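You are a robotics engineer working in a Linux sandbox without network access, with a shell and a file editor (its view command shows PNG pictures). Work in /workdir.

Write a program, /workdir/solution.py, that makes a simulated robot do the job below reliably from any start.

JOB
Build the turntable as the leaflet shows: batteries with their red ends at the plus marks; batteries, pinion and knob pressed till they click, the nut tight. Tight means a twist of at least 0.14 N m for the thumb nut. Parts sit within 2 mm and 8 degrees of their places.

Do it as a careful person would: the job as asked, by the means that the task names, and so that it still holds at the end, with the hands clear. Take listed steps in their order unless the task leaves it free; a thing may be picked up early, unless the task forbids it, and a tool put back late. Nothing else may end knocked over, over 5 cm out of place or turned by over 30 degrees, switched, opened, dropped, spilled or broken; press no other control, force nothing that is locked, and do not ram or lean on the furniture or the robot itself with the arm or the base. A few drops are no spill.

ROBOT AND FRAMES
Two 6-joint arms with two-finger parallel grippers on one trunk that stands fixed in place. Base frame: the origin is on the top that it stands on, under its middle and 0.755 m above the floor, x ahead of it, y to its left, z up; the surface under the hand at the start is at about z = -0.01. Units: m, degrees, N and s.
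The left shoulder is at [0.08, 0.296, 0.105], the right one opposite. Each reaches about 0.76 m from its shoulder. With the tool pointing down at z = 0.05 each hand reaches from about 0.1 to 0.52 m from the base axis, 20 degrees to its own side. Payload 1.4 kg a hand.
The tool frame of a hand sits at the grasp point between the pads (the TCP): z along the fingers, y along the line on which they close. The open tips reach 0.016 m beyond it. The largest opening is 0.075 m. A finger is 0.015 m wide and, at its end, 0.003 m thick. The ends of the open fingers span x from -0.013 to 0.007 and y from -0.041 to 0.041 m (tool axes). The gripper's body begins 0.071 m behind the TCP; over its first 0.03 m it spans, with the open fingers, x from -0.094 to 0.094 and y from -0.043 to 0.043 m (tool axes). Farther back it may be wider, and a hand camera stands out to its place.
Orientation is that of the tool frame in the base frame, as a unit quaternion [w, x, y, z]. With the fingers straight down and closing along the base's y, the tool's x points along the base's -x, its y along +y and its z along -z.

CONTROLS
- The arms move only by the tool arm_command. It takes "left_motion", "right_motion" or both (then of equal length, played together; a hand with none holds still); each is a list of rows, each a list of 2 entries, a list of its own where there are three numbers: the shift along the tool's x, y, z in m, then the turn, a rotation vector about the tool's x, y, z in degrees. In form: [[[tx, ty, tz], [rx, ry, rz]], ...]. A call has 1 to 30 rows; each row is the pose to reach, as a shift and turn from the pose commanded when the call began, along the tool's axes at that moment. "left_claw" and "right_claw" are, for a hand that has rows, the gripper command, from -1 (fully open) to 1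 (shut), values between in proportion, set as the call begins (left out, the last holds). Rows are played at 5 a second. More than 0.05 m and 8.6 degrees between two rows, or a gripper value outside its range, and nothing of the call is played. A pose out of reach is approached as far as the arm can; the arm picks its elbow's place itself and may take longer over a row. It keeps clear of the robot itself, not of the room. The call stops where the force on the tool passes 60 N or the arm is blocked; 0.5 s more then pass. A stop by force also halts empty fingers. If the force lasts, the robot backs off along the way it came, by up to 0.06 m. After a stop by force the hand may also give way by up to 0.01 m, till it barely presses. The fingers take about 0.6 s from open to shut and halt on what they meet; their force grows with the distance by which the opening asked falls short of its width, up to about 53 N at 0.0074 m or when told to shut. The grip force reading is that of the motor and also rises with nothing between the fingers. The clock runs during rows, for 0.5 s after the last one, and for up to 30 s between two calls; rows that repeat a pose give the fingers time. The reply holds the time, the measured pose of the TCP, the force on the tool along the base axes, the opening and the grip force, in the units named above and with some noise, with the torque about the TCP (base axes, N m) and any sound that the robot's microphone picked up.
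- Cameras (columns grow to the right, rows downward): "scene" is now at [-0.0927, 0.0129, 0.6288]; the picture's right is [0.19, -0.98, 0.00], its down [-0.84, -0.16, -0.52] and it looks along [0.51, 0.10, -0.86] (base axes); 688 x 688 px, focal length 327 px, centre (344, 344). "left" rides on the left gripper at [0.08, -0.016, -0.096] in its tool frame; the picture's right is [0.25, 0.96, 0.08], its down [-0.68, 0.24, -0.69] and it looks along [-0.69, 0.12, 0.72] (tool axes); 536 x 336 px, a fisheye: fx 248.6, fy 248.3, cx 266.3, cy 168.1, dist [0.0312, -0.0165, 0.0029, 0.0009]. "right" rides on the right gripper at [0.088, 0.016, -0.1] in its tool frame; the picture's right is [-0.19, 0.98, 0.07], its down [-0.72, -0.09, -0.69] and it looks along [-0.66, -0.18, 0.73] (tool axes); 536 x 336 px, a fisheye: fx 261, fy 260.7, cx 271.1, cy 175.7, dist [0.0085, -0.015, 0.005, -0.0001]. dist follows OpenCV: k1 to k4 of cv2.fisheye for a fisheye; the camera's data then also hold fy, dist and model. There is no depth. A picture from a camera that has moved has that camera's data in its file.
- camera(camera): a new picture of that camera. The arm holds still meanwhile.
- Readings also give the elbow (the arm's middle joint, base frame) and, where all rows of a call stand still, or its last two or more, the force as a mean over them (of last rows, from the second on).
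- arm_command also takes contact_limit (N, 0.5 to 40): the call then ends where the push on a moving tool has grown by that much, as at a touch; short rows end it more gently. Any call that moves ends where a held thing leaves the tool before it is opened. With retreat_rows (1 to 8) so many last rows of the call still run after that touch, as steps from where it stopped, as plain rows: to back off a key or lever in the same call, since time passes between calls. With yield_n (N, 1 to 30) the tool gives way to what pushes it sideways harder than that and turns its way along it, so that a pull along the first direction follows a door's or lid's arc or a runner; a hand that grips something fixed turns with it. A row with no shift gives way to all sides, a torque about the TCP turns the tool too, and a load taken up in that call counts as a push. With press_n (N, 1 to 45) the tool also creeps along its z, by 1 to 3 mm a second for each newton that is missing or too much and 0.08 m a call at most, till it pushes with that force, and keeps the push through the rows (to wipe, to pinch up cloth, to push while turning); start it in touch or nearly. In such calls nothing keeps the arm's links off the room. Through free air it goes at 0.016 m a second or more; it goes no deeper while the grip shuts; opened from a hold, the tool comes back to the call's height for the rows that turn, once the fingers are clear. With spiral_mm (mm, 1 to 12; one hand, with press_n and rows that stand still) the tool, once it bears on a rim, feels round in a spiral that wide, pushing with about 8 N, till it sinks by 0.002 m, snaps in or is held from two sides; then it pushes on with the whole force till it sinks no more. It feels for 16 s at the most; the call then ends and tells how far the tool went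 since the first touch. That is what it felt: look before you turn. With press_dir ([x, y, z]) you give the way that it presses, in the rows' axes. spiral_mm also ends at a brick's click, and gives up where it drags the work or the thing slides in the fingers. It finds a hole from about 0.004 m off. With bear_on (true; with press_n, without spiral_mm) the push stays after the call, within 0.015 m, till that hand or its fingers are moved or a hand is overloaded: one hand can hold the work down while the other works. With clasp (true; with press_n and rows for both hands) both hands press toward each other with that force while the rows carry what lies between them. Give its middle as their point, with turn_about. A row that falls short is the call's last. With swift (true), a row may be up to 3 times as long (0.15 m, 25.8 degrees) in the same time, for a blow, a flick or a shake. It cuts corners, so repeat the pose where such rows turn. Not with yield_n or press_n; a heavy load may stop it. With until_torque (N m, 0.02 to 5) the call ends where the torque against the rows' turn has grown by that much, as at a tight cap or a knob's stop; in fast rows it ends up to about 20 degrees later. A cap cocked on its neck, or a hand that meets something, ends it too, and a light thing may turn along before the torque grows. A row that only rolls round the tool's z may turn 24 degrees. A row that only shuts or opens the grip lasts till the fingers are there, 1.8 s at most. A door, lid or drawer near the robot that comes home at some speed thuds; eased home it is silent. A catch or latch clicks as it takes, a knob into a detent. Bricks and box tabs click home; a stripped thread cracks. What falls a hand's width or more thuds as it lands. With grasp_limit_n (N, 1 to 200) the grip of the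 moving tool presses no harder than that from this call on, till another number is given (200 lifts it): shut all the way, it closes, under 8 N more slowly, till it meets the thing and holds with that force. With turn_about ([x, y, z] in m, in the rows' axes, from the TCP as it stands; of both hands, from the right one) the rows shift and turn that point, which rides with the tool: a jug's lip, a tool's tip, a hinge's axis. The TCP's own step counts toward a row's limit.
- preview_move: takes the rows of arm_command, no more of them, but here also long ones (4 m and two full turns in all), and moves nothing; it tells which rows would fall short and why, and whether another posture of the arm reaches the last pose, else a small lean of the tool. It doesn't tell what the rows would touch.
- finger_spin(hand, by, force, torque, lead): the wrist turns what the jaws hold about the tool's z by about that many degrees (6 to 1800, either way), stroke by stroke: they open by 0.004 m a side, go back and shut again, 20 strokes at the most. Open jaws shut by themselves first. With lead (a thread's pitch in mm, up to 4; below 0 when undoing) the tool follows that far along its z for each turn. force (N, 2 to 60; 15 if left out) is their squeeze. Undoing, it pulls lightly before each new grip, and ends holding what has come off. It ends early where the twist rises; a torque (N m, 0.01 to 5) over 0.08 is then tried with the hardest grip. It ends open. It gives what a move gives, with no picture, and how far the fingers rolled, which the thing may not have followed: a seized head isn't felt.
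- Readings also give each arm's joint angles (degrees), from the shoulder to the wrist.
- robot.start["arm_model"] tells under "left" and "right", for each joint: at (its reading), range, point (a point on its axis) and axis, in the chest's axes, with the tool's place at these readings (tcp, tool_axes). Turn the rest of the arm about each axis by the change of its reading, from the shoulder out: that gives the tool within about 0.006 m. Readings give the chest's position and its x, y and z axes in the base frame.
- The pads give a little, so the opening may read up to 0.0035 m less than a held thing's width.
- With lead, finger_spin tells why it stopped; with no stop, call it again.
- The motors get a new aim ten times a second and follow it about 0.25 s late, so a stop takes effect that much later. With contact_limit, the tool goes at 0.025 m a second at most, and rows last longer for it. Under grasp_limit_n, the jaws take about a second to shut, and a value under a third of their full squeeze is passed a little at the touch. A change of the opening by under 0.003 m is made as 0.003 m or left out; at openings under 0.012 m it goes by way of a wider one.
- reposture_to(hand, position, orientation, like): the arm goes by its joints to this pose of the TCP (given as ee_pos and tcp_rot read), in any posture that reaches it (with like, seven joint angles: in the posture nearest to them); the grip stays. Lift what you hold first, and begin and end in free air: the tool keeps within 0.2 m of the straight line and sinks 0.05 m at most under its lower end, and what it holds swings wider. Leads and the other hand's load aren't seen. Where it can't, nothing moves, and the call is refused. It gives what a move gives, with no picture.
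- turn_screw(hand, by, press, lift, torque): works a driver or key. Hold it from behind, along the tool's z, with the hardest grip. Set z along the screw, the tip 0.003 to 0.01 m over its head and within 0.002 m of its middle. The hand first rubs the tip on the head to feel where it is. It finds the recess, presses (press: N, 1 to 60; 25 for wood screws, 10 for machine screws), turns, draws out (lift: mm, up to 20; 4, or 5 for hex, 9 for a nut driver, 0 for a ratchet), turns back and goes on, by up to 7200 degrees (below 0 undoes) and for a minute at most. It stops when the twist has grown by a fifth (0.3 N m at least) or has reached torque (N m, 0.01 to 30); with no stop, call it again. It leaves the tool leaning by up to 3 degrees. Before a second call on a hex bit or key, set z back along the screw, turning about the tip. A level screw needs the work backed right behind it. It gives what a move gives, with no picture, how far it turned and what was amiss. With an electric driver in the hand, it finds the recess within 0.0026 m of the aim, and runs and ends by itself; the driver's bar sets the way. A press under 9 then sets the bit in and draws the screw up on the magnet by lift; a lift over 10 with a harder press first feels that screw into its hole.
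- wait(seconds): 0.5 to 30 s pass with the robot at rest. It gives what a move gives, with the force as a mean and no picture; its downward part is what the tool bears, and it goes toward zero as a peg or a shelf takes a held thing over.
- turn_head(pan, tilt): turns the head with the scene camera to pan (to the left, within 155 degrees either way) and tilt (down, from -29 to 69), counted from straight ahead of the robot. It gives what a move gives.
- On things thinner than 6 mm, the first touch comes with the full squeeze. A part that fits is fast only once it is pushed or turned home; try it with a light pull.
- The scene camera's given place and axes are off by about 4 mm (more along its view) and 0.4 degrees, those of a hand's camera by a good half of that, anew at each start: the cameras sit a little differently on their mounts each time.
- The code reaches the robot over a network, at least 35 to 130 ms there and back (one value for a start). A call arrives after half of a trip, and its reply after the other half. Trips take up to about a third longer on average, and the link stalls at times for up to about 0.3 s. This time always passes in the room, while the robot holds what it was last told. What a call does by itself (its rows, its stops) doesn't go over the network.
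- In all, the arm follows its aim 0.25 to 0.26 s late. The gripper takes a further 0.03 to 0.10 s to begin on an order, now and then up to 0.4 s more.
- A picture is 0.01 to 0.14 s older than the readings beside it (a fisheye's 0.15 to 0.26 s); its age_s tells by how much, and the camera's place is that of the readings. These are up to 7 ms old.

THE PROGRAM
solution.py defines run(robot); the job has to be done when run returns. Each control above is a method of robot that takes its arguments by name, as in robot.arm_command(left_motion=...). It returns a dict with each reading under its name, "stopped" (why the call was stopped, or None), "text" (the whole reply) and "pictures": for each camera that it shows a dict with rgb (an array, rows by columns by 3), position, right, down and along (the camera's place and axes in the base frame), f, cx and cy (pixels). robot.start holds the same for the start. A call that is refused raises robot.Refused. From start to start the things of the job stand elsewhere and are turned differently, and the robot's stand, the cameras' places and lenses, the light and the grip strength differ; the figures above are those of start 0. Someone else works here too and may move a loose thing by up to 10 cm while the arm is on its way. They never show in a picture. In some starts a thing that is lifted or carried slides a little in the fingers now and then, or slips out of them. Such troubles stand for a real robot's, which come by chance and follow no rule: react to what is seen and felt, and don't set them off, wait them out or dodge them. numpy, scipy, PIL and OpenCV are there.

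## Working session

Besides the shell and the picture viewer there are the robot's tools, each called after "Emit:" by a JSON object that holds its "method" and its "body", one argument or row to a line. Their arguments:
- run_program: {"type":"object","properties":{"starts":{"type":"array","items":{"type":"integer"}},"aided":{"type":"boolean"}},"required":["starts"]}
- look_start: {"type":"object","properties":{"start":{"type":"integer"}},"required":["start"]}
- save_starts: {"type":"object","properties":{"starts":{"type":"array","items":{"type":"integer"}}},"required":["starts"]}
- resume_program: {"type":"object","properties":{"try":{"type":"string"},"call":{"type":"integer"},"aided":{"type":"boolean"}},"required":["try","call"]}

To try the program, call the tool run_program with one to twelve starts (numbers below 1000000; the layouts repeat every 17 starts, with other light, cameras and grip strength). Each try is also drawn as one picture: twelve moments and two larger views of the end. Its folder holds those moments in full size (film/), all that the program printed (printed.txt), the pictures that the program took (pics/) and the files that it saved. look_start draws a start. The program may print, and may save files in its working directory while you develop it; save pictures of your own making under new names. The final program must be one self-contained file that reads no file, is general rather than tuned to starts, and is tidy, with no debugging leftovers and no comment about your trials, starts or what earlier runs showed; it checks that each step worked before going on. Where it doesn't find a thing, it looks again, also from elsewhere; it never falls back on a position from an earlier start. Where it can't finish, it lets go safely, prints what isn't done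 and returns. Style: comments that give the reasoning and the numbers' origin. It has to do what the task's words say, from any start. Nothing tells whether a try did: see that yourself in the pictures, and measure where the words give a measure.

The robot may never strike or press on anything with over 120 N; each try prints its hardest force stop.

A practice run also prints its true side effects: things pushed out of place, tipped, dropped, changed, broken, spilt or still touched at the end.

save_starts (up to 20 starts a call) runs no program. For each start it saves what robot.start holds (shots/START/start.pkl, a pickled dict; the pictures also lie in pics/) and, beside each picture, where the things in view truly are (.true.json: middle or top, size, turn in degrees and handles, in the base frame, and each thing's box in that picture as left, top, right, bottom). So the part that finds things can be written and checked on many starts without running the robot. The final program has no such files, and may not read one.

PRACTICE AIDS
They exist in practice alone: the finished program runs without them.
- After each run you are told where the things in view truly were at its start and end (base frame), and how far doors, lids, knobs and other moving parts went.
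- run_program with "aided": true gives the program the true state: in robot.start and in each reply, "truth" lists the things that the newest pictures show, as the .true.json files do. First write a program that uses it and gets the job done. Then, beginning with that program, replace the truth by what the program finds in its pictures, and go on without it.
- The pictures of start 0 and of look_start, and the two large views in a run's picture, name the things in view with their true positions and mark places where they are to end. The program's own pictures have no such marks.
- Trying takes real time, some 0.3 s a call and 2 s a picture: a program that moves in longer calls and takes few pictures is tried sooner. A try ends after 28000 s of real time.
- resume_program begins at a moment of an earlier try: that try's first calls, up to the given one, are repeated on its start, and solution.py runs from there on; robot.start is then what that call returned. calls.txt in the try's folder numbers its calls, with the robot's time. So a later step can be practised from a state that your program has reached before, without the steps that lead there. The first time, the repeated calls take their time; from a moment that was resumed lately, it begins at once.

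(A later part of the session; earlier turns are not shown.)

```bash
cd /workdir && cat src/90_assemble.py src/95_run.py; cat dev/lib.py dev/hook.py dev/stub dev/build.py dev/ed.py dev/lg
```

```text
# ----------------------------------------------------------------------------
# Building parts in.
# ----------------------------------------------------------------------------

# Friction leaves the tool up to 2 mm off its command, depending on the way it came. Coming the
# same way each time makes that error the same, so it can be taken out. Rows: mm up and sideways.
STROKE = ((10, 0), (16, 0), (17, 4), (14, 2), (11, 0), (8, 0), (5, 0), (2.5, 0), (0, 0), (0, 0))
AIMS = np.mgrid[-4:4.1:0.25, -4:4.1:0.25].transpose(1, 2, 0)  # mm round where a seat is seen
PITCH = 1 * MM  # of the spindle's thread
TIGHT = 0.35  # N m: the 0.14 that is asked for, and on top twice the wrist's friction of 0.1


def see_housing(room, picture, slide=0):
    """Corrects the housing's pose, if the picture shows it well enough. Returns False if it should and doesn't."""
    doubt = spread(15, 3, 0.5, 5) if slide else spread(2, 2, 0.4, 0.4)
    before = room.housing.pose
    room.housing.pose = placed(turn(z=heading(before[:3, 0])), before[:3, 3])
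    fit = sight(room, room.housing, picture, doubt, slide)
    seen = fit.support > 0.55 and fit.count > 40
    log('housing', difference(before, fit.pose), round(fit.support, 2), fit.count)
    room.place(room.housing, fit.pose if seen else before)
    return seen or fit.count <= 40


def see_hole(arm, picture):
    """Turns the held platter's frame to its square hole. The hole mirrors what is below it, so only the
    edges' directions are used: with their angles taken four times, all of a square's sides agree."""
    patch = np.mgrid[-11:11:0.25, -11:11:0.25, PLATTER.top:PLATTER.top + 1].T[0] * MM
    edges = edge_field(picture.sample(picture.pixels(apply(arm.held.pose, patch))))[length(patch[..., :2]) < 11 * MM]
    spin = turn(z=np.angle((edges ** 2 / (abs(edges) + 1e-9)).sum(), deg=True) / 4)
    log('hole', heading(spin[:3, 0]), abs((edges ** 2 / (abs(edges) + 1e-9)).sum()) / abs(edges).sum(), heading((arm.held.pose @ spin)[:3, 0]) % 90); truth_of(arm.room, arm.held)
    arm.grip, arm.first_grip = arm.grip @ spin, arm.first_grip @ spin


class Fitting:
    """The work on one part, from when it is held over the housing till it sits."""

    def __init__(self, arm, seat):
        self.arm, self.seat, self.room, self.part = arm, seat, arm.room, arm.held
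        poses = self.room.housing.pose @ seat.pose @ spins_of(None, seat.pose)
        if seat.kind is PLATTER:
            # Its square hole has to meet the red gear's square.
            see_hole(arm, arm.look())
            gear, = (part for part in self.room.parts if part.kind is RED_GEAR)
            poses = placed(gear.pose, poses[0, :3, 3]) @ spins_of(RED_GEAR, gear.pose)
        # The nut is brought with the wrist turned back, ready to run it on.
        pose = best_release(arm, poses, SPARE_AT_SEAT, seat.headroom,
                            lambda tool: (seat.kind is NUT) * ((arm.links.joints(tool)[5] - 90) / 50) ** 2)
        self.target = placed(inverse(self.room.housing.pose) @ pose, seat.pose[:3, 3])

    def tool_at(self, height):
        """The tool's pose when the part's foot is this high (mm) in the housing, right over its seat."""
        return (self.room.housing.pose @ shift(z=(height - self.seat.place[2]) * MM) @ self.target
                @ inverse(self.arm.grip))

    def offset(self, height):
        """How far (mm) the part's foot is from that place, along the base's axes."""
        place = apply(self.room.housing.pose, np.r_[self.seat.place[:2], height] * MM)
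        return (apply(self.part.pose, self.seat.foot) - place) / MM

    def measure(self):
        """Sees the part and the housing in one picture, so that the arm's errors drop out."""
        picture = self.arm.look()
        see_housing(self.room, picture)
        see_load(self.arm, picture)
        return picture

    def arrive(self):
        """Comes in higher than the spindle, and makes sure that the housing is still there."""
        def high_above():
            return self.arm.links.raised(self.tool_at(self.seat.approach), max(95 - self.seat.approach, 22))

        self.arm.travel(high_above())
        picture = self.arm.look()
        see_load(self.arm, picture)
        if self.seat.kind is PLATTER:
            see_hole(self.arm, picture)
        if not (see_housing(self.room, picture) or see_housing(self.room, picture, slide=30)):
            raise Missing(self.room.housing)
        self.arm.settle(high_above(), 3)

    def stroke(self, move):
        end = shift(*move * MM) @ self.arm.pose
        sideways = unit(np.cross(UP, end[:3, 3] - self.arm.links.base))
        self.arm.play([shift(*(up * UP + aside * sideways) * MM) @ end for up, aside in STROKE])

    def enter(self, entry):
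        """Pecks lightly at the likeliest places, till the part sinks below this height."""
        arm, depth = self.arm, min(4, (entry - self.seat.place[2]) / 2)
        arm.settle(self.tool_at(entry + 17), 1.2)
        self.stroke(-self.offset(entry + 4))
        self.measure()
        log('PECK hover', self.offset(entry))
        aim, move, belief = np.zeros(2), -self.offset(entry - 2), 1 / (1 + length(AIMS) ** 2) ** 2
        for _ in range(20):
            self.stroke(move)
            lag = arm.sink(self.offset(entry - depth - 1)[2], 1.7)
            sight_line = unit(self.part.middle - self.measure().eye)
            height = self.offset(entry)[2]
            log('PECK', aim, self.offset(entry), round(lag, 1), arm.force); truth_of(self.room, self.part)
            if height < -depth or arm.clicked:
                return arm.lift(lag) if lag > 1 else None
            if lag >= 1.7 and height < 4:
                # It rests on the rim, whose height is known: that tells how far from the camera it is.
                self.part.pose = shift(*np.clip(-height, -2, 2) * MM * sight_line / sight_line[2]) @ self.part.pose
                arm.grip = arm.first_grip = inverse(arm.pose) @ self.part.pose
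                belief *= 1 - 0.7 * np.exp(-2 * length(AIMS - self.offset(entry)[:2]) ** 2)
            last, aim = aim, AIMS.reshape(-1, 2)[cv2.GaussianBlur(belief, (0, 0), 2).argmax()]
            # Landings scatter by a millimetre, so only part of each miss is made good.
            move = np.r_[aim - last + 0.6 * (last - self.offset(entry)[:2]), lag]
        raise Trouble(f"the {self.part.kind.name} doesn't find its seat")

    def wiggle(self, twist):
        """Goes once round a small circle, twisting to and fro, to get the part past a step or teeth."""
        start, foot = self.arm.pose, apply(self.part.pose, self.seat.foot)
        self.arm.play([shift(*3 * MM * point) @ about(foot, turn(z=twist * point[1])) @ start
                       for point in np.tile(circle(8), (2, 1))] + [start] * 2)

    def lower(self):
        """Lets the part slide down to its seat, and presses it home."""
        arm, seat = self.arm, self.seat
        height = seat.place[2]
        for _ in range(5):
            lag = arm.sink(self.offset(height - 4)[2], 3, lambda: -0.5 * self.offset(height)[:2])
            self.measure()
            log('LOWER', self.offset(height), round(lag, 1), arm.force); truth_of(self.room, self.part)
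            if seat.clicks or self.offset(height)[2] < 2.5:
                break
            self.wiggle(8)
        arm.lift(lag)
        if seat.clicks or seat.kind in (MOTOR, POST):
            arm.press(apply(arm.grip, seat.foot), 15, 70 if seat.clicks else 10)
            log('PRESS', arm.clicked)
        if seat.clicks and not arm.clicked:
            raise Trouble(f"the {seat.kind.name} doesn't click")

    def check(self):
        """Looks whether the part, let go of, sits where it should."""
        room, part, picture = self.room, self.part, self.arm.look()
        see_housing(room, picture)
        part.pose = room.housing.pose @ self.target
        fit = sight(room, part, picture, part.spread(0.5, 5, 2, 3), slide=10)
        part.pose = fit.pose
        log('SEAT', part.kind.name, self.offset(self.seat.place[2]), difference(room.housing.pose @ self.target, fit.pose)[3:], round(fit.support, 2), fit.count); truth_of(room, part); show('seat', room, part, fit.pose, picture)
        if fit.support < 0.35:
            raise Missing(part)
        if self.offset(self.seat.place[2])[2] > 2.5:
            raise Trouble(f"the {part.kind.name} sits too high")
        part.seat = self.target @ turn(z=difference(room.housing.pose @ self.target, fit.pose)[5])
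        room.place(room.housing, room.housing.pose)

    def turn_nut(self, angle):
        """Turns the held nut clockwise. The light grip slips before the thread could strip.
        Returns whether the nut has come to bear."""
        arm, start, centre = self.arm, self.arm.pose, self.room.housing.pose[:3, 3]
        arm.set_fingers(0, rows=4, grasp_limit_n=15)
        rows = [about(centre, turn(z=-step)) @ shift(z=-PITCH * step / 360) @ start for step in steps(0, angle, 8)[1:]]
        return bool(arm.play(rows, until_torque=0.12)["stopped"])

    def tighten(self):
        """Twists the nut in small steps with the hardest grip. Returns whether it is tight."""
        arm, centre = self.arm, self.room.housing.pose[:3, 3]
        arm.set_fingers(0, rows=3, grasp_limit_n=200)
        twists = [0]
        while len(twists) < 16 and min(twists[-2:]) < TIGHT:
            # The last step is repeated in place, so that one noisy reading doesn't end it.
            arm.play([about(centre, turn(z=-0.7 * (twists[-1] < TIGHT))) @ arm.pose] * 3)
            twists.append(arm.moment[2])
        log('TIGHT', np.array(twists))
        return min(twists[-2:]) >= TIGHT

    def screw_down(self):
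        arm, links = self.arm, self.arm.links

        def hold(yaw):
            # Fingertips 7 mm above the nut's seat hold it well from the thread's top to its end.
            return placed(turn(z=yaw) @ DOWN, apply(self.room.housing.pose, (self.seat.place + 23 * UP) * MM))

        space = Space(arm)
        yaws = [links.yaw(hold(yaw)) for yaw in range(0, 360, 6) if space.cost(hold(yaw), 40) < 3]
        arm.sink(3, 2)
        for _ in range(24):
            # 12 degrees are kept for tightening, and a call has 30 rows.
            bears = self.turn_nut(np.clip(links.yaw(arm.pose) - min(yaws) - 12, 8, 240))
            log('NUT', min(yaws), max(yaws), bears, arm.moment)
            if bears and self.tighten():
                return
            arm.held = None
            arm.set_fingers(40, grasp_limit_n=200)
            arm.follow([hold(yaw) for yaw in np.linspace(links.yaw(arm.pose), max(yaws), 34)])
            see_housing(self.room, arm.look()); truth_of(self.room, self.part)
            arm.settle(hold(max(yaws)), 1)
        raise Trouble("the nut doesn't get tight")

    def build_in(self):
        self.arrive()
        self.arm.clicked = False
        for entry in sorted({self.seat.approach, self.seat.entry}, reverse=True):
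            self.enter(entry)
        if self.seat.kind is NUT:
            self.screw_down()
        else:
            self.lower()
        self.arm.held = self.part
        let_go(self.arm, SPARE_AT_SEAT)
        self.check()


# ----------------------------------------------------------------------------
# The job.
# ----------------------------------------------------------------------------

# Parts of plain colours are looked for first, so that the dull ones aren't mistaken for them.
KIT = (RED_GEAR, BLUE_GEAR, YELLOW_GEAR, *[BATTERY] * 3, *[POST] * 4, KNOB, NUT, MOTOR, PINION)


class Job:
    def __init__(self, robot):
        self.room = Room()
        self.arms = left, right = [Arm(robot, side, self.room) for side in ("left", "right")]
        left.other, right.other = right, left
        self.seats = leaflet_steps((1, 1, 1))  # those still to fill
        self.lost = []

    def prepare(self):
        room, arms = self.room, self.arms
        pictures = get_bearings(room, arms)
        arms.sort(key=lambda arm: length(arm.links.base - room.housing.middle))
        pictures += survey(room, arms)
        plus_sides = find_plus_sides(room, pictures)
        room.housing.kind = Kind("housing", housing_solids(plus_sides), square=True)
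        self.seats = leaflet_steps(plus_sides)
        for kind in KIT:
            find(room, arms, kind, pictures)

    def free_hands(self):
        """After trouble: draws the hands back, and puts down what they still hold."""
        for arm in self.arms:
            if arm.pose[2, 3] < 0.125:
                arm.lift(40)
            if arm.held:
                arm.set_fingers(0, rows=3, grasp_limit_n=200)
                if arm.holds(arm.held.kind):
                    put_down(arm, stopovers(self.room, self.arms, arm.held))
                else:
                    self.lost.append(arm.held)
                    arm.held = None

    def carry(self, seat):
        """Brings a part one leg nearer to its seat. Returns whether it sits."""
        leg = next_leg(self.room, self.arms, seat)
        pick_up(leg.arm, leg.part, leg.tool)
        if leg.stop is None:
            Fitting(leg.arm, seat).build_in()
        else:
            put_down(leg.arm, [leg.stop])
        return leg.stop is None

    def fill(self, seat):
        troubled = False
        for _ in range(12):
            try:
                if troubled:
                    self.free_hands()
                while self.lost:
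                    find_again(self.room, self.arms, self.lost.pop())
                troubled = False
                checkpoint(seat.kind.name, self)
                if self.carry(seat):
                    return
            except Trouble as trouble:
                print(f"Trying again, as {trouble}.")
                log('TROUBLE', trouble); on_trouble()
                troubled = True
                if isinstance(trouble, Missing):
                    self.lost.append(trouble.part)
        raise Trouble(f"the {seat.kind.name} doesn't get into its place")

    def build(self):
        while self.seats:
            self.fill(self.seats[0])
            seat = self.seats.pop(0)
            if seat.kind is PLATTER:
                # From now on it hides most of the housing, so its edges have to stand in.
                housing = self.room.housing
                housing.kind = Kind("housing", housing.kind.solids + platter_solids(seat.place[2]), square=True)
                self.room.parts = [part for part in self.room.parts if part.kind is not PLATTER]


def run(robot):
    job = Job(robot)
    try:
        job.prepare()
        job.build()
        print("The turntable is built.")
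    except Trouble as trouble:
        print(f"Stopped, as {trouble}. Not built in:", ", ".join(seat.kind.name for seat in job.seats))
        with contextlib.suppress(Trouble):
            job.free_hands()
    for arm in job.arms:
        with contextlib.suppress(Trouble):
            arm.park()
# dev access to the sources as one namespace
import glob,os,sys,pickle,time,json
os.environ.setdefault('OPENBLAS_NUM_THREADS','1')
for _f in sorted(glob.glob('/workdir/src/*.py'))+['/workdir/dev/hook.py']: exec(compile(open(_f).read(),_f,'exec'))
campose=camera_pose;readpose=read_pose
def spy(robot,n=0):
    global SPY
    SPY=Spy(robot,n);return SPY
def shots(f):
    f=open(f,'rb');out=[]
    while True:
        try: out.append(pickle.load(f))
        except Exception: return out
def save(f,rgb):
    if rgb.dtype!=np.uint8: rgb=np.clip(rgb*255,0,255).astype(np.uint8)
    cv2.imwrite(f,rgb[...,::-1] if rgb.ndim==3 else rgb)
def draw(pic,items,size=420,pad=14,box=None,text=None,both=False):
    """items: list of pixel arrays"""
    allp=np.vstack(items) if box is None else np.array(box,float)
    if not len(allp): allp=np.array([[0,0],[536,336]])
    c=(allp.min(0)+allp.max(0))/2;h=(allp.max(0)-allp.min(0)).max()/2+pad;k=size/(2*h)
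    M=np.array([[k,0,size/2-k*c[0]],[0,k,size/2-k*c[1]]])
    im=np.clip(cv2.warpAffine(pic.smooth,M,(size,size),flags=cv2.INTER_CUBIC)*255,0,255).astype(np.uint8);raw=im.copy()
    for px,col in zip(items,[(0,255,0),(255,0,255),(0,255,255),(255,255,0)]*9):
        for p in px: cv2.circle(im,tuple(((p*k+M[:,2])*16).astype(int).tolist()),12,col,-1,cv2.LINE_AA,4)
    if text: cv2.putText(im,text,(3,14),0,.45,(255,255,0),1)
    return np.hstack([raw,im]) if both else im
def tile(ims,cols):
    ims=list(ims)
    while len(ims)%cols: ims.append(np.zeros_like(ims[0]))
    return np.vstack([np.hstack(ims[k:k+cols]) for k in range(0,len(ims),cols)])
# dev harness: logging, call counting, checkpoints
import sys,pickle,time,os
np.set_printoptions(precision=2,suppress=True,linewidth=220)
_KNOWN=('t:','left_','right_','chest','left joints','right joints','head pan')
class Spy:
    def __init__(s,robot,n=0):
        s.r=robot;s.start=robot.start;s.Refused=robot.Refused;s.n=n;s.truth=robot.start.get('truth');s.log=open('log.txt','w',buffering=1);s.t=0;s.last=robot.start;s.shots=open('shots.pk','wb')
    def __getattr__(s,name):
        f=getattr(s.r,name)
        def call(**kw):
            d=f(**kw);s.n+=1
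            if name=='camera':
                s.truth=d.get('truth');p=dict(d['pictures'][kw['camera']]);p.update(cam=kw['camera'],n=s.n,truth=s.truth,read={k:v for k,v in s.last.items() if k not in('pictures','truth','text')});pickle.dump(p,s.shots);s.shots.flush()
                print(f'  #{s.n} camera {kw["camera"]}',file=s.log);return d
            if name=='preview_move': print(f'  #{s.n} preview',d['text'].replace('\n',' | ')[:300],file=s.log);return d
            s.last=d;s.t=d['t']
            side=kw.get('hand') or ('right' if 'right_motion' in kw else 'left');rows=kw.get(side+'_motion')
            o={k.replace(side+'_',''):(round(v,2) if isinstance(v,float) else np.round(v,2).tolist() if isinstance(v,list) else v) for k,v in kw.items() if 'motion' not in k}
            extra=' | '.join(l for l in d['text'].split('\n') if l and not l.startswith(_KNOWN) and not l.startswith('truth'))
            print(f'  #{s.n} t{d["t"]} {side[0]} {name if not rows else len(rows)}',np.round(np.array(rows[-1][0])*1e3,1) if rows else '',o or '','->',np.array(d[side+'_ee_pos'])*1e3,'F',d[side+'_wrist_force'],'w',round(d[side+'_gripper_width']*1e3,1),d[side+'_gripper_force'],d['stopped'] or '',extra[:400],file=s.log)
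            return d
        return call
def log(*a): print(*a,file=SPY.log)
def true_pose_of(t,kind):
    if kind is BATTERY: return shift(*t['centre'])@turn(z=t['yaw'])@turn(y=90)@shift(z=-.025)
    h={'motor':32,'pinion':12,'blue gear':14,'yellow gear':14,'red gear':17.5,'ball post':45.5,'platter':22,'speed knob':16,'thumb nut':15}[kind.name]
    return shift(*t['centre'])@turn(z=t['yaw'])@shift(z=-h/2e3)
def overlay(name,pic,bodies,others=(),centre=None,half=70,size=560):
    pts=[Outline(pic,b[0],b[1],[*others,*[c for c in bodies if c is not b]]).pixels for b in bodies]
    c=pic.pixels(np.array(centre));k=size/(2*half);M=np.array([[k,0,size/2-k*c[0]],[0,k,size/2-k*c[1]]])
    im=np.clip(cv2.warpAffine(pic.smooth,M,(size,size),flags=cv2.INTER_CUBIC)*255,0,255).astype(np.uint8)
    for px,col in zip(pts,[(0,255,0),(255,0,255),(0,255,255),(255,255,0)]*9):
        for p in px: cv2.circle(im,tuple(((p*k+M[:,2])*16).astype(int).tolist()),12,col,-1,cv2.LINE_AA,4)
    im=np.ascontiguousarray(im[::-1,::-1]);cv2.putText(im,f'{SPY.n} {name}',(3,14),0,.5,(255,255,0),1)
    cv2.imwrite(f'o{SPY.n:04d}_{name.replace(" ","_")}.jpg',im[...,::-1])
def checkpoint(tag,job):
    for a in job.arms: a.robot=None
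    pickle.dump(job,open(f'ck{SPY.n}.pkl','wb'))
    for a in job.arms: a.robot=SPY
    log('CHECKPOINT',tag,SPY.n,'t',SPY.t,'cpu',round(time.process_time()),time.strftime('%H:%M:%S'))
    if len(job.seats)<=OPT.get('left',-1): raise Halt('enough')
OPT={}
class Halt(Exception): pass
def on_trouble():
    OPT['troubles']=OPT.get('troubles',99)-1
    if OPT['troubles']<0: raise Halt('troubles')
def show(name,room,part,pose,pic):
    h=room.housing
    overlay(name+' '+part.kind.name,pic,[(part.kind.solids,pose)]+([(h.kind.solids,h.pose)] if length(pose[:2,3]-h.pose[:2,3])<.14 else []),[pic.hand,*[b for b in room.beside(part) if b[0] is not h.kind.solids]],apply(pose,part.kind.middle),240 if part.kind is PLATTER else 70)
def truth_of(room,part):
    c=[t for t in SPY.truth or [] if t['name']==part.kind.name]
    if c:
        t=min(c,key=lambda t:length(t['centre']-part.middle));h=[t for t in SPY.truth if t['name']=='turntable housing'];rel=''
        if h and length(np.array(t['centre'][:2])-h[0]['centre'][:2])<.15:
            y=heading(room.housing.pose[:3,0]);rel=apply(inverse(shift(*h[0]['centre'][:2],h[0]['foot_top_z'][0])@turn(z=y)),[*t['centre'][:2],t['foot_top_z'][0]])*1e3
        log('TRUTH',t['name'],t['centre'],t['yaw'],t['tilt'],'belief-true',((part.middle-t['centre'])*1e3).round(1),'foot in housing',rel)
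def dev_run(robot,ck=None,**opt):
    import traceback
    OPT.update(opt)
    try:
        if ck:
            r=spy(robot,int(ck.split('ck')[-1][:-4]));job=pickle.load(open('/workdir/runs/'+ck,'rb'))
            for a in job.arms: a.robot=r;a.note(r.start)
            if 'fix' in opt: opt['fix'](job)
        else:
            job=Job(spy(robot));job.prepare()
        job.build();log('BUILT');print('built')
        for a in job.arms: a.park()
    except Exception as e:
        log(traceback.format_exc());print('ended',repr(e))
KINDS_BY_NAME={k.name:k for k in list(globals().values()) if isinstance(k,Kind)}
def _kind(n): return KINDS_BY_NAME[n]
Kind.__reduce__=lambda s:(_kind,(s.name,)) if KINDS_BY_NAME[s.name] is s else (Kind,(s.name,s.solids,s.width,s.top,s.depth,s.square))

def _block_state(s,d):
    s.__dict__.update(d);s.bounds=np.r_[s.planes,np.c_[np.eye(3),-s.high],np.c_[-np.eye(3),s.low]]
Block.__setstate__=_block_state
#!/bin/bash
# stub "args for dev_run"
printf "import sys;sys.path.insert(0,'/workdir/dev');import lib\ndef run(robot): lib.dev_run(robot,$1)\n" > /workdir/solution.py
# concatenates src into one tidy file without the dev calls, and lints it
import ast,glob,re,sys,builtins
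DEV={'log','show','truth_of','checkpoint','on_trouble'}
src='\n\n\n'.join(open(f).read().strip('\n') for f in sorted(glob.glob('/workdir/src/*.py')))+'\n'
lines=src.split('\n')
hits=[n for n in ast.walk(ast.parse(src)) if isinstance(n,ast.Expr) and isinstance(n.value,ast.Call) and getattr(n.value.func,'id','') in DEV]
for n in sorted(hits,key=lambda n:(n.lineno,n.col_offset),reverse=True):
    assert n.lineno==n.end_lineno
    l=lines[n.lineno-1].encode();a,b=l[:n.col_offset].decode(),l[n.end_col_offset:].decode()
    assert not b.strip(),l
    lines[n.lineno-1]=re.sub(r';\s*$','',a) if a.strip() else '\0'
out='\n'.join(l for l in lines if l!='\0')
tree=ast.parse(out)
names=[n for n in ast.walk(tree) if isinstance(n,ast.Name)]
loaded={n.id for n in names if isinstance(n.ctx,ast.Load)}|{n.attr for n in ast.walk(tree) if isinstance(n,ast.Attribute) and isinstance(n.ctx,ast.Load)}
defs={n.name for n in ast.walk(tree) if isinstance(n,(ast.FunctionDef,ast.ClassDef))}
stored={n.id for n in names if isinstance(n.ctx,ast.Store)}|defs|{a.arg for a in ast.walk(tree) if isinstance(a,ast.arg)}|{(a.asname or a.name) for a in ast.walk(tree) if isinstance(a,ast.alias)}|{h.name for h in ast.walk(tree) if isinstance(h,ast.ExceptHandler)}
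attrs={n.attr for n in ast.walk(tree) if isinstance(n,ast.Attribute) and isinstance(n.ctx,ast.Store)}
print('undefined',{n.id for n in names}-stored-set(dir(builtins)),'unused',(stored|attrs)-loaded-{'_','run','__init__',None})
for f in ast.walk(tree):
    if isinstance(f,ast.FunctionDef):
        ns=[n for n in ast.walk(f) if isinstance(n,ast.Name)]
        u=({n.id for n in ns if isinstance(n.ctx,ast.Store)}|{a.arg for a in f.args.args})-{n.id for n in ns if isinstance(n.ctx,ast.Load)}-{'_','self'}
        if u: print('unused in',f.name,u)
for i,l in enumerate(out.split('\n')):
    if len(l)>120: print('long',i+1,len(l),l.strip()[:50])
open(sys.argv[1] if len(sys.argv)>1 else '/workdir/solution.py','w').write(out);print(out.count('\n'),'lines')
def sub(f,a,b):
    f=f if '/' in f else [g for g in __import__('glob').glob('/workdir/src/*.py') if f in g][0]
    s=open(f).read();assert a in s,(f,a);open(f,'w').write(s.replace(a,b))
def between(f,a,b,new):
    f=f if '/' in f else [g for g in __import__('glob').glob('/workdir/src/*.py') if f in g][0]
    s=open(f).read();i=s.index(a);j=s.index(b,i+1) if b else len(s);open(f,'w').write(s[:i]+new+s[j:])
#!/bin/bash
# lg run from to [width]
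awk -v a=$2 -v b=$3 '/^  #[0-9]+ /{n=substr($1,2)+0} n>=a&&n<=b' /workdir/runs/$1/log.txt | grep -v "camera\|^way 1\|^search" | sed 's/  */ /g;s/\[ /[/g' | cut -c1-${4:-170}
```

```bash
cd /workdir && cp -r src dev/src_v6 && dev/lg 039_start0 660 735 150 | grep -v preview | head -120
```

```text
 #660 t975.2 l 2 [2. 1.8 6.1] -> [218.1 115.4 41.5] F [0.5, -0.9, 10.5] w 15.0 53.2 
 #661 t976.4 l 3 [-3.7 -3.5 -12.4] -> [217.5 115.1 42.4] F [0.7, -2.6, 1.0] w 15.0 53.1 
PRESS False
 #662 t977.7 l 3 [0. 0. 0.] {'claw': 0.44} -> [217.4 114.9 42.4] F [1.1, -1.1, 0.9] w 21.0 0.1 
 #663 t979.1 l 4 [-2.6 -1.4 -44.9] -> [214.6 118.1 83.1] F [0.4, 0.0, -0.8] w 21.0 0.0 
housing [-0.02 0.19 0.29 0.16 0.08 -0.01] 0.77 811
SEAT ball post [0.08 -0.06 -0.62] [0.12 -0.2 0. ] 0.77 43
TRUTH ball post [0.221, 0.124, 0.028] 7.0 0 belief-true [1.7 -1.4 -0.7] foot in housing [-67.32 -61.65 6. ]
CHECKPOINT ball post 664 t 979.1 cpu 212 01:02:51
plan ball post [106.21 500.94 -2.73] 22.1 [[84.0, 501.0, -3.0], (0, 90.0, 20.0), [222.0, 610.0, 7.0], (0, 47.0, 32.0), [200.0, 610.0, -1.0], (0, 0.0, 
 #665 t996.6 l 29 [335.2 317.4 -3.5] {'claw': 0.2} -> [98.4 563.4 70.3] F [1.1, 0.3, -0.3] w 30.1 0.1 
loose ball post [-0.6 -1.59 -1.13] [-1.2 -0.25 0. ] 0.72 65 mark 0.7
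 #667 t997.9 l 3 [-2.1 52.2 20.2] -> [94.9 511. 47.1] F [0.3, 2.2, 0.4] w 30.1 0.1 
loose ball post [1.5 1.84 2.33] [-0.21 -1.44 0. ] 0.7 79 mark 0.67
 #669 t999.0 l 2 [1.8 -2. 18.9] -> [97.2 514.6 29.6] F [0.3, 0.4, 1.2] w 30.1 0.0 
 #670 t1000.0 l 2 [-0.5 0.8 1.6] -> [97.3 513. 26.8] F [0.1, -0.4, -0.5] w 30.1 0.0 
 #671 t1000.9 l 2 [-0.4 -1. -1.1] -> [96.8 513.1 26.5] F [0.5, 0.3, 0.2] w 30.1 0.0 
 #672 t1001.9 l 2 [-0.4 -0.2 12.6] -> [96.6 516.1 16.7] F [-0.5, 1.8, 1.0] w 30.1 0.0 
 #673 t1002.8 l 2 [-0. 2.8 6.6] -> [96.9 513.7 9.6] F [0.2, -1.3, 2.9] w 29.7 0.0 
at grasp [-0.53 -0.07 0.22 0.17 -0.16 -0.58]
TRUTH ball post [0.108, 0.501, -0.002] -89.0 90 belief-true [-0.8 0.3 0.8] foot in housing 
 #675 t1004.7 l 5 [0. 0. 0.] {'claw': 1.0} -> [96.3 515.3 9.8] F [-0.4, 0.1, 2.0] w 15.0 52.8 
 #676 t1006.0 l 4 [1.7 -3.1 -49.9] -> [97.1 511.2 55.1] F [-0.1, 0.8, -0.7] w 14.7 52.8 
slid? 0.54 61 [0.72 -0.02 0.47 -0.06 -1.13 0. ]
load ball post [-18.51 0.32 10.89] [1. 0. 0.] [0.23 0.32 0.8 -0.01 -0.23 -0. ] 0.53 60
release 0.2 [58.77 23.7 100.64 55.71 0.09 -58.76]
 #678 t1011.7 l 24 [107.5 -106.4 -4.6] -> [198.6 621.4 70.7] F [-0.5, -1.2, -1.0] w 14.7 53.1 
slid? 0.56 61 [1.07 0.07 1.1 0.08 -1.54 -0. ]
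load ball post [-19.05 0.23 11.13] [1. 0. -0.] [-0.02 0.23 0.26 -0.1 0.08 -0. ] 0.49 57
 #680 t1013.0 l 3 [-1. -2.9 28.2] -> [201.4 620.8 45.6] F [0.1, 0.6, 0.3] w 14.7 53.2 
 #681 t1014.0 l 2 [0.8 -1.7 18.1] -> [201.4 619.2 26.9] F [0.7, 0.7, 0.5] w 14.7 53.3 
 #682 t1014.9 l 2 [0.1 -0.1 2.5] -> [201.5 620. 24.1] F [0.1, 1.4, -0.8] w 14.7 53.6 
 #683 t1015.9 l 2 [0.1 -0.1 2.5] -> [201.7 619.6 21.4] F [-0.1, 0.8, -0.4] w 14.7 53.6 
 #684 t1016.8 l 2 [0.1 -0.1 2.5] -> [202. 620.6 19. ] F [0.9, 1.2, -0.3] w 14.7 53.0 
 #685 t1017.8 l 2 [0.1 -0.1 2.5] -> [202. 620.6 18.9] F [0.9, 0.6, 3.0] w 14.7 52.6 
 #686 t1018.7 l 2 [-0.1 0.1 -2.4] -> [202. 620.6 19. ] F [0.2, 0.5, 2.5] w 14.7 53.0 
down [0.89 0.82 1.5 ]
 #687 t1020.1 l 3 [0. 0. 0.] {'claw': 0.2} -> [202.1 620.4 17.8] F [0.5, 0.3, 1.4] w 29.7 0.0 
 #688 t1021.5 l 4 [-1.4 1.6 -44.9] -> [200.7 618.2 57.9] F [0.8, -0.3, -0.8] w 29.7 0.1 
loose ball post [-1.6 -0.1 -0.63] [-0.37 -0.03 0. ] 0.74 76 mark 0.72
TRUTH ball post [0.207, 0.61, 0.007] 90.0 90 belief-true [-7.7 0.9 -0.6] foot in housing 
CHECKPOINT ball post 689 t 1021.5 cpu 224 01:03:56
plan ball post [199.28 610.86 6.37] 18.3 [[221.0, 611.0, 6.0], (0, 47.0, 32.0), [200.0, 610.0, -1.0], (0, 0.0, 29.0), [212.0, 246.0, 6.0]]
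 #690 t1031.6 l 7 [23.9 -45.3 -21.9] {'claw': 0.2} -> [177.9 573.5 81.9] F [-0.2, 1.3, 0.2] w 29.7 0.2 
loose ball post [2.46 2.37 0.89] [-0.02 0.02 -0. ] 0.59 66 mark 0.54
 #692 t1033.0 l 3 [17.6 50.6 17.9] -> [179.2 622.5 58.4] F [0.7, -1.6, -0.8] w 29.7 0.0 
loose ball post [-2.17 -1.29 0.78] [0.65 0.46 -0. ] 0.6 47 mark 0.47
 #694 t1034.2 l 3 [16. -0.3 13.5] -> [177.5 627.5 39.9] F [-0.2, -0.3, 0.7] w 29.7 0.0 
 #695 t1035.2 l 2 [1.5 -4.7 1.3] -> [177. 623.6 37. ] F [0.1, -0.4, 0.9] w 29.7 0.2 
 #696 t1036.2 l 2 [8.9 -1.3 9.8] -> [176.7 621.2 24.9] F [-0.4, 0.9, -0.2] w 29.7 0.0 
 #697 t1037.1 l 2 [3.2 1.4 4.2] -> [176.1 622. 20.4] F [-1.5, -0.5, 1.9] w 29.7 0.1 
at grasp [0.2 -0.86 -0.81 0.06 0.17 -0.06]
TRUTH ball post [0.207, 0.61, 0.007] 90.0 90 belief-true [-7.4 1.5 1.3] foot in housing 
 #699 t1039.0 l 5 [0. 0. 0.] {'claw': 1.0} -> [176.1 623.2 20.1] F [0.1, 0.7, 0.3] w 14.7 52.9 
 #700 t1040.3 l 4 [-34. 2.5 -36.5] -> [176.2 621.1 63. ] F [0.1, 0.1, -0.2] w 14.7 53.1 
slid? 0.48 29 [-0.06 -0.01 0.03 0. 0.25 0. ]
load ball post [-23.55 0.22 35.16] [0.73 -0. -0.68] [0.3 0.22 -0.3 0.01 0.19 -0. ] 0.46 28
release 5.9 [93.92 21.65 120.06 42.47 -46.88 84.27]
 #702 t1047.1 l 28 [-25.2 -2.6 -15.5] -> [183.2 616.3 94.1] F [1.6, -4.3, -0.6] w 14.7 52.9 
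slid? 0.44 27 [0.04 0.02 0.28 -0. 0.06 -0. ]
load ball post [-23.39 0.3 35.06] [0.73 -0. -0.68] [0.27 0.3 -0.12 0. 0.09 -0.01] 0.44 27
 #704 t1048.4 l 3 [-19.3 0.2 19.8] -> [183.7 619.5 68. ] F [-0.4, -1.2, 0.2] w 14.7 53.0 
 #705 t1049.4 l 2 [-11.8 2.6 11.6] -> [183.5 618.3 50.3] F [1.5, -0.9, 0.1] w 14.7 53.1 
 #706 t1050.3 l 2 [-1.8 0.1 1.7] -> [184.3 618.6 47.9] F [-0.9, 0.5, 0.2] w 14.7 53.4 
 #707 t1051.3 l 2 [-1.8 0.1 1.7] -> [184.7 619.2 47.5] F [-0.8, -0.3, 1.3] w 14.7 53.4 
 #708 t1052.3 l 2 [1.6 -0.1 -1.4] -> [184.8 619.1 47.6] F [-1.1, 0.3, 0.5] w 14.7 53.1 
down [0.79 1.43 6.3 ]
 #709 t1053.6 l 3 [0. 0. 0.] {'claw': 0.2} -> [185. 618.7 47.6] F [0.0, -0.3, 0.0] w 29.7 0.1 
 #710 t1055.0 l 4 [33.1 -2.2 -30.3] -> [185.5 618. 90.7] F [0.0, 0.1, -0.6] w 29.7 0.1 
loose ball post [-0.21 1.04 -0.02] [0.01 0. 0. ] 0.1 30 mark 0.08
TROUBLE the ball post isn't where it was
 #712 t1056.2 l 3 [29.4 -1.5 -27. ] -> [186.3 618.4 131.1] F [-0.1, 1.0, 0.2] w 29.7 0.1 
 #713 t1063.5 l 30 [-1.1 -4.8 9.8] {'claw': -1.0} -> [192.9 623.4 127.3] F [-0.9, -1.5, -2.2] w 74.9 0.1 
 #715 t1065.3 l 5 [-36.2 -8. 3.7] {'claw': -1.0} -> [225.5 607.5 123.7] F [0.9, 2.6, 0.9] w 74.9 0.1 
 #717 t1071.3 l 25 [59.8 58. -6.7] {'claw': -1.0} -> [154.2 648. 127.2] F [-1.0, 2.0, 0.8] w 74.9 0.1 
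 #719 t1078.1 l 28 [4. 27.7 -7.6] {'claw': -1.0} -> [155.2 618.3 127.8] F [-2.0, -3.3, -0.2] w 74.9 0.1 
 #721 t1080.7 l 9 [-39. -82. -11.] {'claw': -1.0} -> [193.9 538.3 120.3] F [0.6, 2.2, 0.3] w 74.9 0.1 
FIND ball post 0 0.79 [161.48 591.08 6.45] [0.98 -0.17 -0.08]
CHECKPOINT ball post 722 t 1080.7 cpu 236 01:05:17
plan ball post [161.48 591.08 6.45] 22.1 [[140.0, 595.0, 6.0], (0, 90.0, 20.0), [222.0, 610.0, 7.0], (0, 47.0, 32.0), [200.0, 610.0, -1.0], (0, 0.0, 2
 #723 t1093.9 l 16 [14.1 49.7 41.5] {'claw': 0.2} -> [146.2 552.6 77.4] F [0.6, 1.3, 0.3] w 29.7 0.1 
loose ball post [-0.84 2.21 0.36] [-0.13 -0.09 -0. ] 0.85 67 mark 0.8
 #725 t1095.2 l 3 [-1.8 -52.2 21.9] -> [153.2 604.6 59.9] F [-0.9, -2.3, -0.3] w 29.7 0.0 
loose ball post [0.07 -0.23 -0.17] [-0.27 -0.12 0. ] 0.82 76 mark 0.8
 #727 t1096.5 l 3 [0.8 0.4 23.5] -> [153. 608. 37.5] F [0.4, -0.6, 0.8] w 29.7 0.0 
 #728 t1097.5 l 2 [1.3 2.6 1.3] -> [153.3 605. 34.9] F [0.3, 2.0, 0.7] w 29.7 0.0 
 #729 t1098.4 l 2 [0.4 0.3 12.8] -> [153.9 604.6 22.3] F [0.5, 0.6, 0.9] w 29.7 0.0 
 #730 t1099.4 l 2 [-0.2 -0.4 4.2] -> [154.5 604.5 18.9] F [-0.8, -2.4, 2.0] w 29.7 0.0 
at grasp [0.08 -0.74 -0.17 -0.13 -0.04 -0.07]
TRUTH ball post [0.167, 0.591, 0.007] 80.0 90 belief-true [-6.3 1. 0. ] foot in housing 
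 #732 t1101.2 l 5 [0. 0. 0.] {'claw': 1.0} -> [154.6 606.2 19. ] F [-0.1, 0.8, 1.6] w 14.7 52.7 
 #733 t1102.6 l 4 [0.7 -2.9 -49.9] -> [154.6 603.7 62.8] F [-0.1, 0.9, -2.2] w 14.7 53.3 
slid? 0.64 58 [0.34 -0.01 0.8 0.11 1.38 0. ]
load ball post [-20.61 0.32 11.83] [1. 0. -0.01] [-0.29 0.32 -0.36 -0.07 0.53 -0. ] 0.62 58
release 0.2 [59.31 23.11 101.21 55.42 -0.44 -59.25]
 #735 t1108.1 l 23 [41.4 -23.6 -3.8] -> [198.7 621.7 71.8] F [-1.3, -0.6, -0.3] w 14.7 52.9 
```

```bash
cd /workdir && cat dev/ov.py dev/sm.py; python dev/ov.py 280 039_start0 660 870; ls runs/039_start0 | grep -E "^o0(6[6-9]|7|8[0-7])"
```

```text
# ov.py run from to [pattern] ... : montage of overlays
import sys,glob,cv2,numpy as np
a=sys.argv[1:];size=int(a.pop(0));ims=[]
while a:
    r,lo,hi=a[:3];a=a[3:];seen=set()
    for f in sorted(glob.glob(f'/workdir/runs/{r}/o*.jpg')):
        n=int(f.split('/o')[-1][:4])
        if int(lo)<=n<=int(hi): ims.append(cv2.resize(cv2.imread(f),(size,size),interpolation=cv2.INTER_AREA))
c=1300//size
while len(ims)%c: ims.append(0*ims[0])
cv2.imwrite('/tmp/a.png',np.vstack([np.hstack(ims[k:k+c]) for k in range(0,len(ims),c)]))
# compact summary of a run's log: one line a leg
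import sys,re,glob
def nums(s): return [float(x) for x in re.findall(r'-?\d+\.?\d*(?:e-?\d+)?',s)]
for d in sum([sorted(glob.glob('/workdir/runs/'+a+('' if 'start' in a else '_*'))) for a in sys.argv[1:]],[]):
    print('==',d.split('/')[-1]);o=[];pecks=0;sup=[];hs=[];last=None
    def flush():
        global o,pecks,sup,hs
        if o: print(*o,*([f'load{min(sup):.2f}'] if sup else []),*([f'hous{min(hs):.2f}'] if hs else []))
        o=[];pecks=0;sup=[];hs=[]
    for l in open(d+'/log.txt'):
        l=l.rstrip()
        if l.startswith('CHECKPOINT'): flush();m=re.match(r'CHECKPOINT (.*) (\d+) t (\S+) cpu (\d+)',l);o=[m[1],'#'+m[2]];last=l
        elif l.startswith('FIND') and not re.search(r'[a-z] 0 0\.[6-9]',l): o.append(' '.join(l.split('[')[0].split()[1:])+';')
        elif l.startswith('loose'): o.append('m'+l.split()[-1][1:])
        elif l.startswith('release'): o.append('rel'+l.split()[1])
        elif l.startswith('PECK ['): pecks+=1
        elif l.startswith(('LOWER','TROUBLE','NUT','SEAT')):
            if pecks: o.append(f'P{pecks}');pecks=0
            if l[0]=='L': o.append(f'low{nums(l)[2]:.1f}')
            elif l[0]=='S': n=nums(l);o.append(f'SEAT{n[2]:.1f}/{n[-2]}')
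            elif l[0]=='N': o.append('n')
            else: o.append(l[:90])
        elif l.startswith('load'): sup.append(nums(l)[-2])
        elif l.startswith('housing'): hs.append(nums(l)[-2])
        elif l.startswith('down'): o.append(f'down{nums(l)[2]:.1f}')
        elif l.startswith(('TIGHT','BUILT','Traceback','NOTE')): o.append(l[:120])
        elif 'heard' in l: o.append('<'+l.split('heard:')[1].strip()[:30]+' F'+str(nums(l.split(' F ')[1])[2])+'>')
        elif 'out of reach,' in l: o.append('OOR'+l.split()[0])
        elif 'leant' in l: o.append('LEANT'+l.split()[0])
    flush();print(last)
o0664_seat_ball_post.jpg
o0666_loose_ball_post.jpg
o0668_loose_ball_post.jpg
o0677_load_ball_post.jpg
o0679_load_ball_post.jpg
o0689_loose_ball_post.jpg
o0691_loose_ball_post.jpg
o0693_loose_ball_post.jpg
o0701_load_ball_post.jpg
o0703_load_ball_post.jpg
o0711_loose_ball_post.jpg
o0724_loose_ball_post.jpg
o0726_loose_ball_post.jpg
o0734_load_ball_post.jpg
o0736_load_ball_post.jpg
o0747_loose_ball_post.jpg
o0749_loose_ball_post.jpg
o0751_loose_ball_post.jpg
o0764_loose_ball_post.jpg
o0777_loose_ball_post.jpg
o0779_loose_ball_post.jpg
o0788_load_ball_post.jpg
o0790_load_ball_post.jpg
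o0801_loose_ball_post.jpg
o0803_loose_ball_post.jpg
o0805_loose_ball_post.jpg
o0813_load_ball_post.jpg
o0815_load_ball_post.jpg
o0824_loose_ball_post.jpg
o0837_loose_ball_post.jpg
o0839_loose_ball_post.jpg
o0847_load_ball_post.jpg
o0849_load_ball_post.jpg
o0860_loose_ball_post.jpg
o0862_loose_ball_post.jpg
o0864_loose_ball_post.jpg
o0872_load_ball_post.jpg
o0874_load_ball_post.jpg
```

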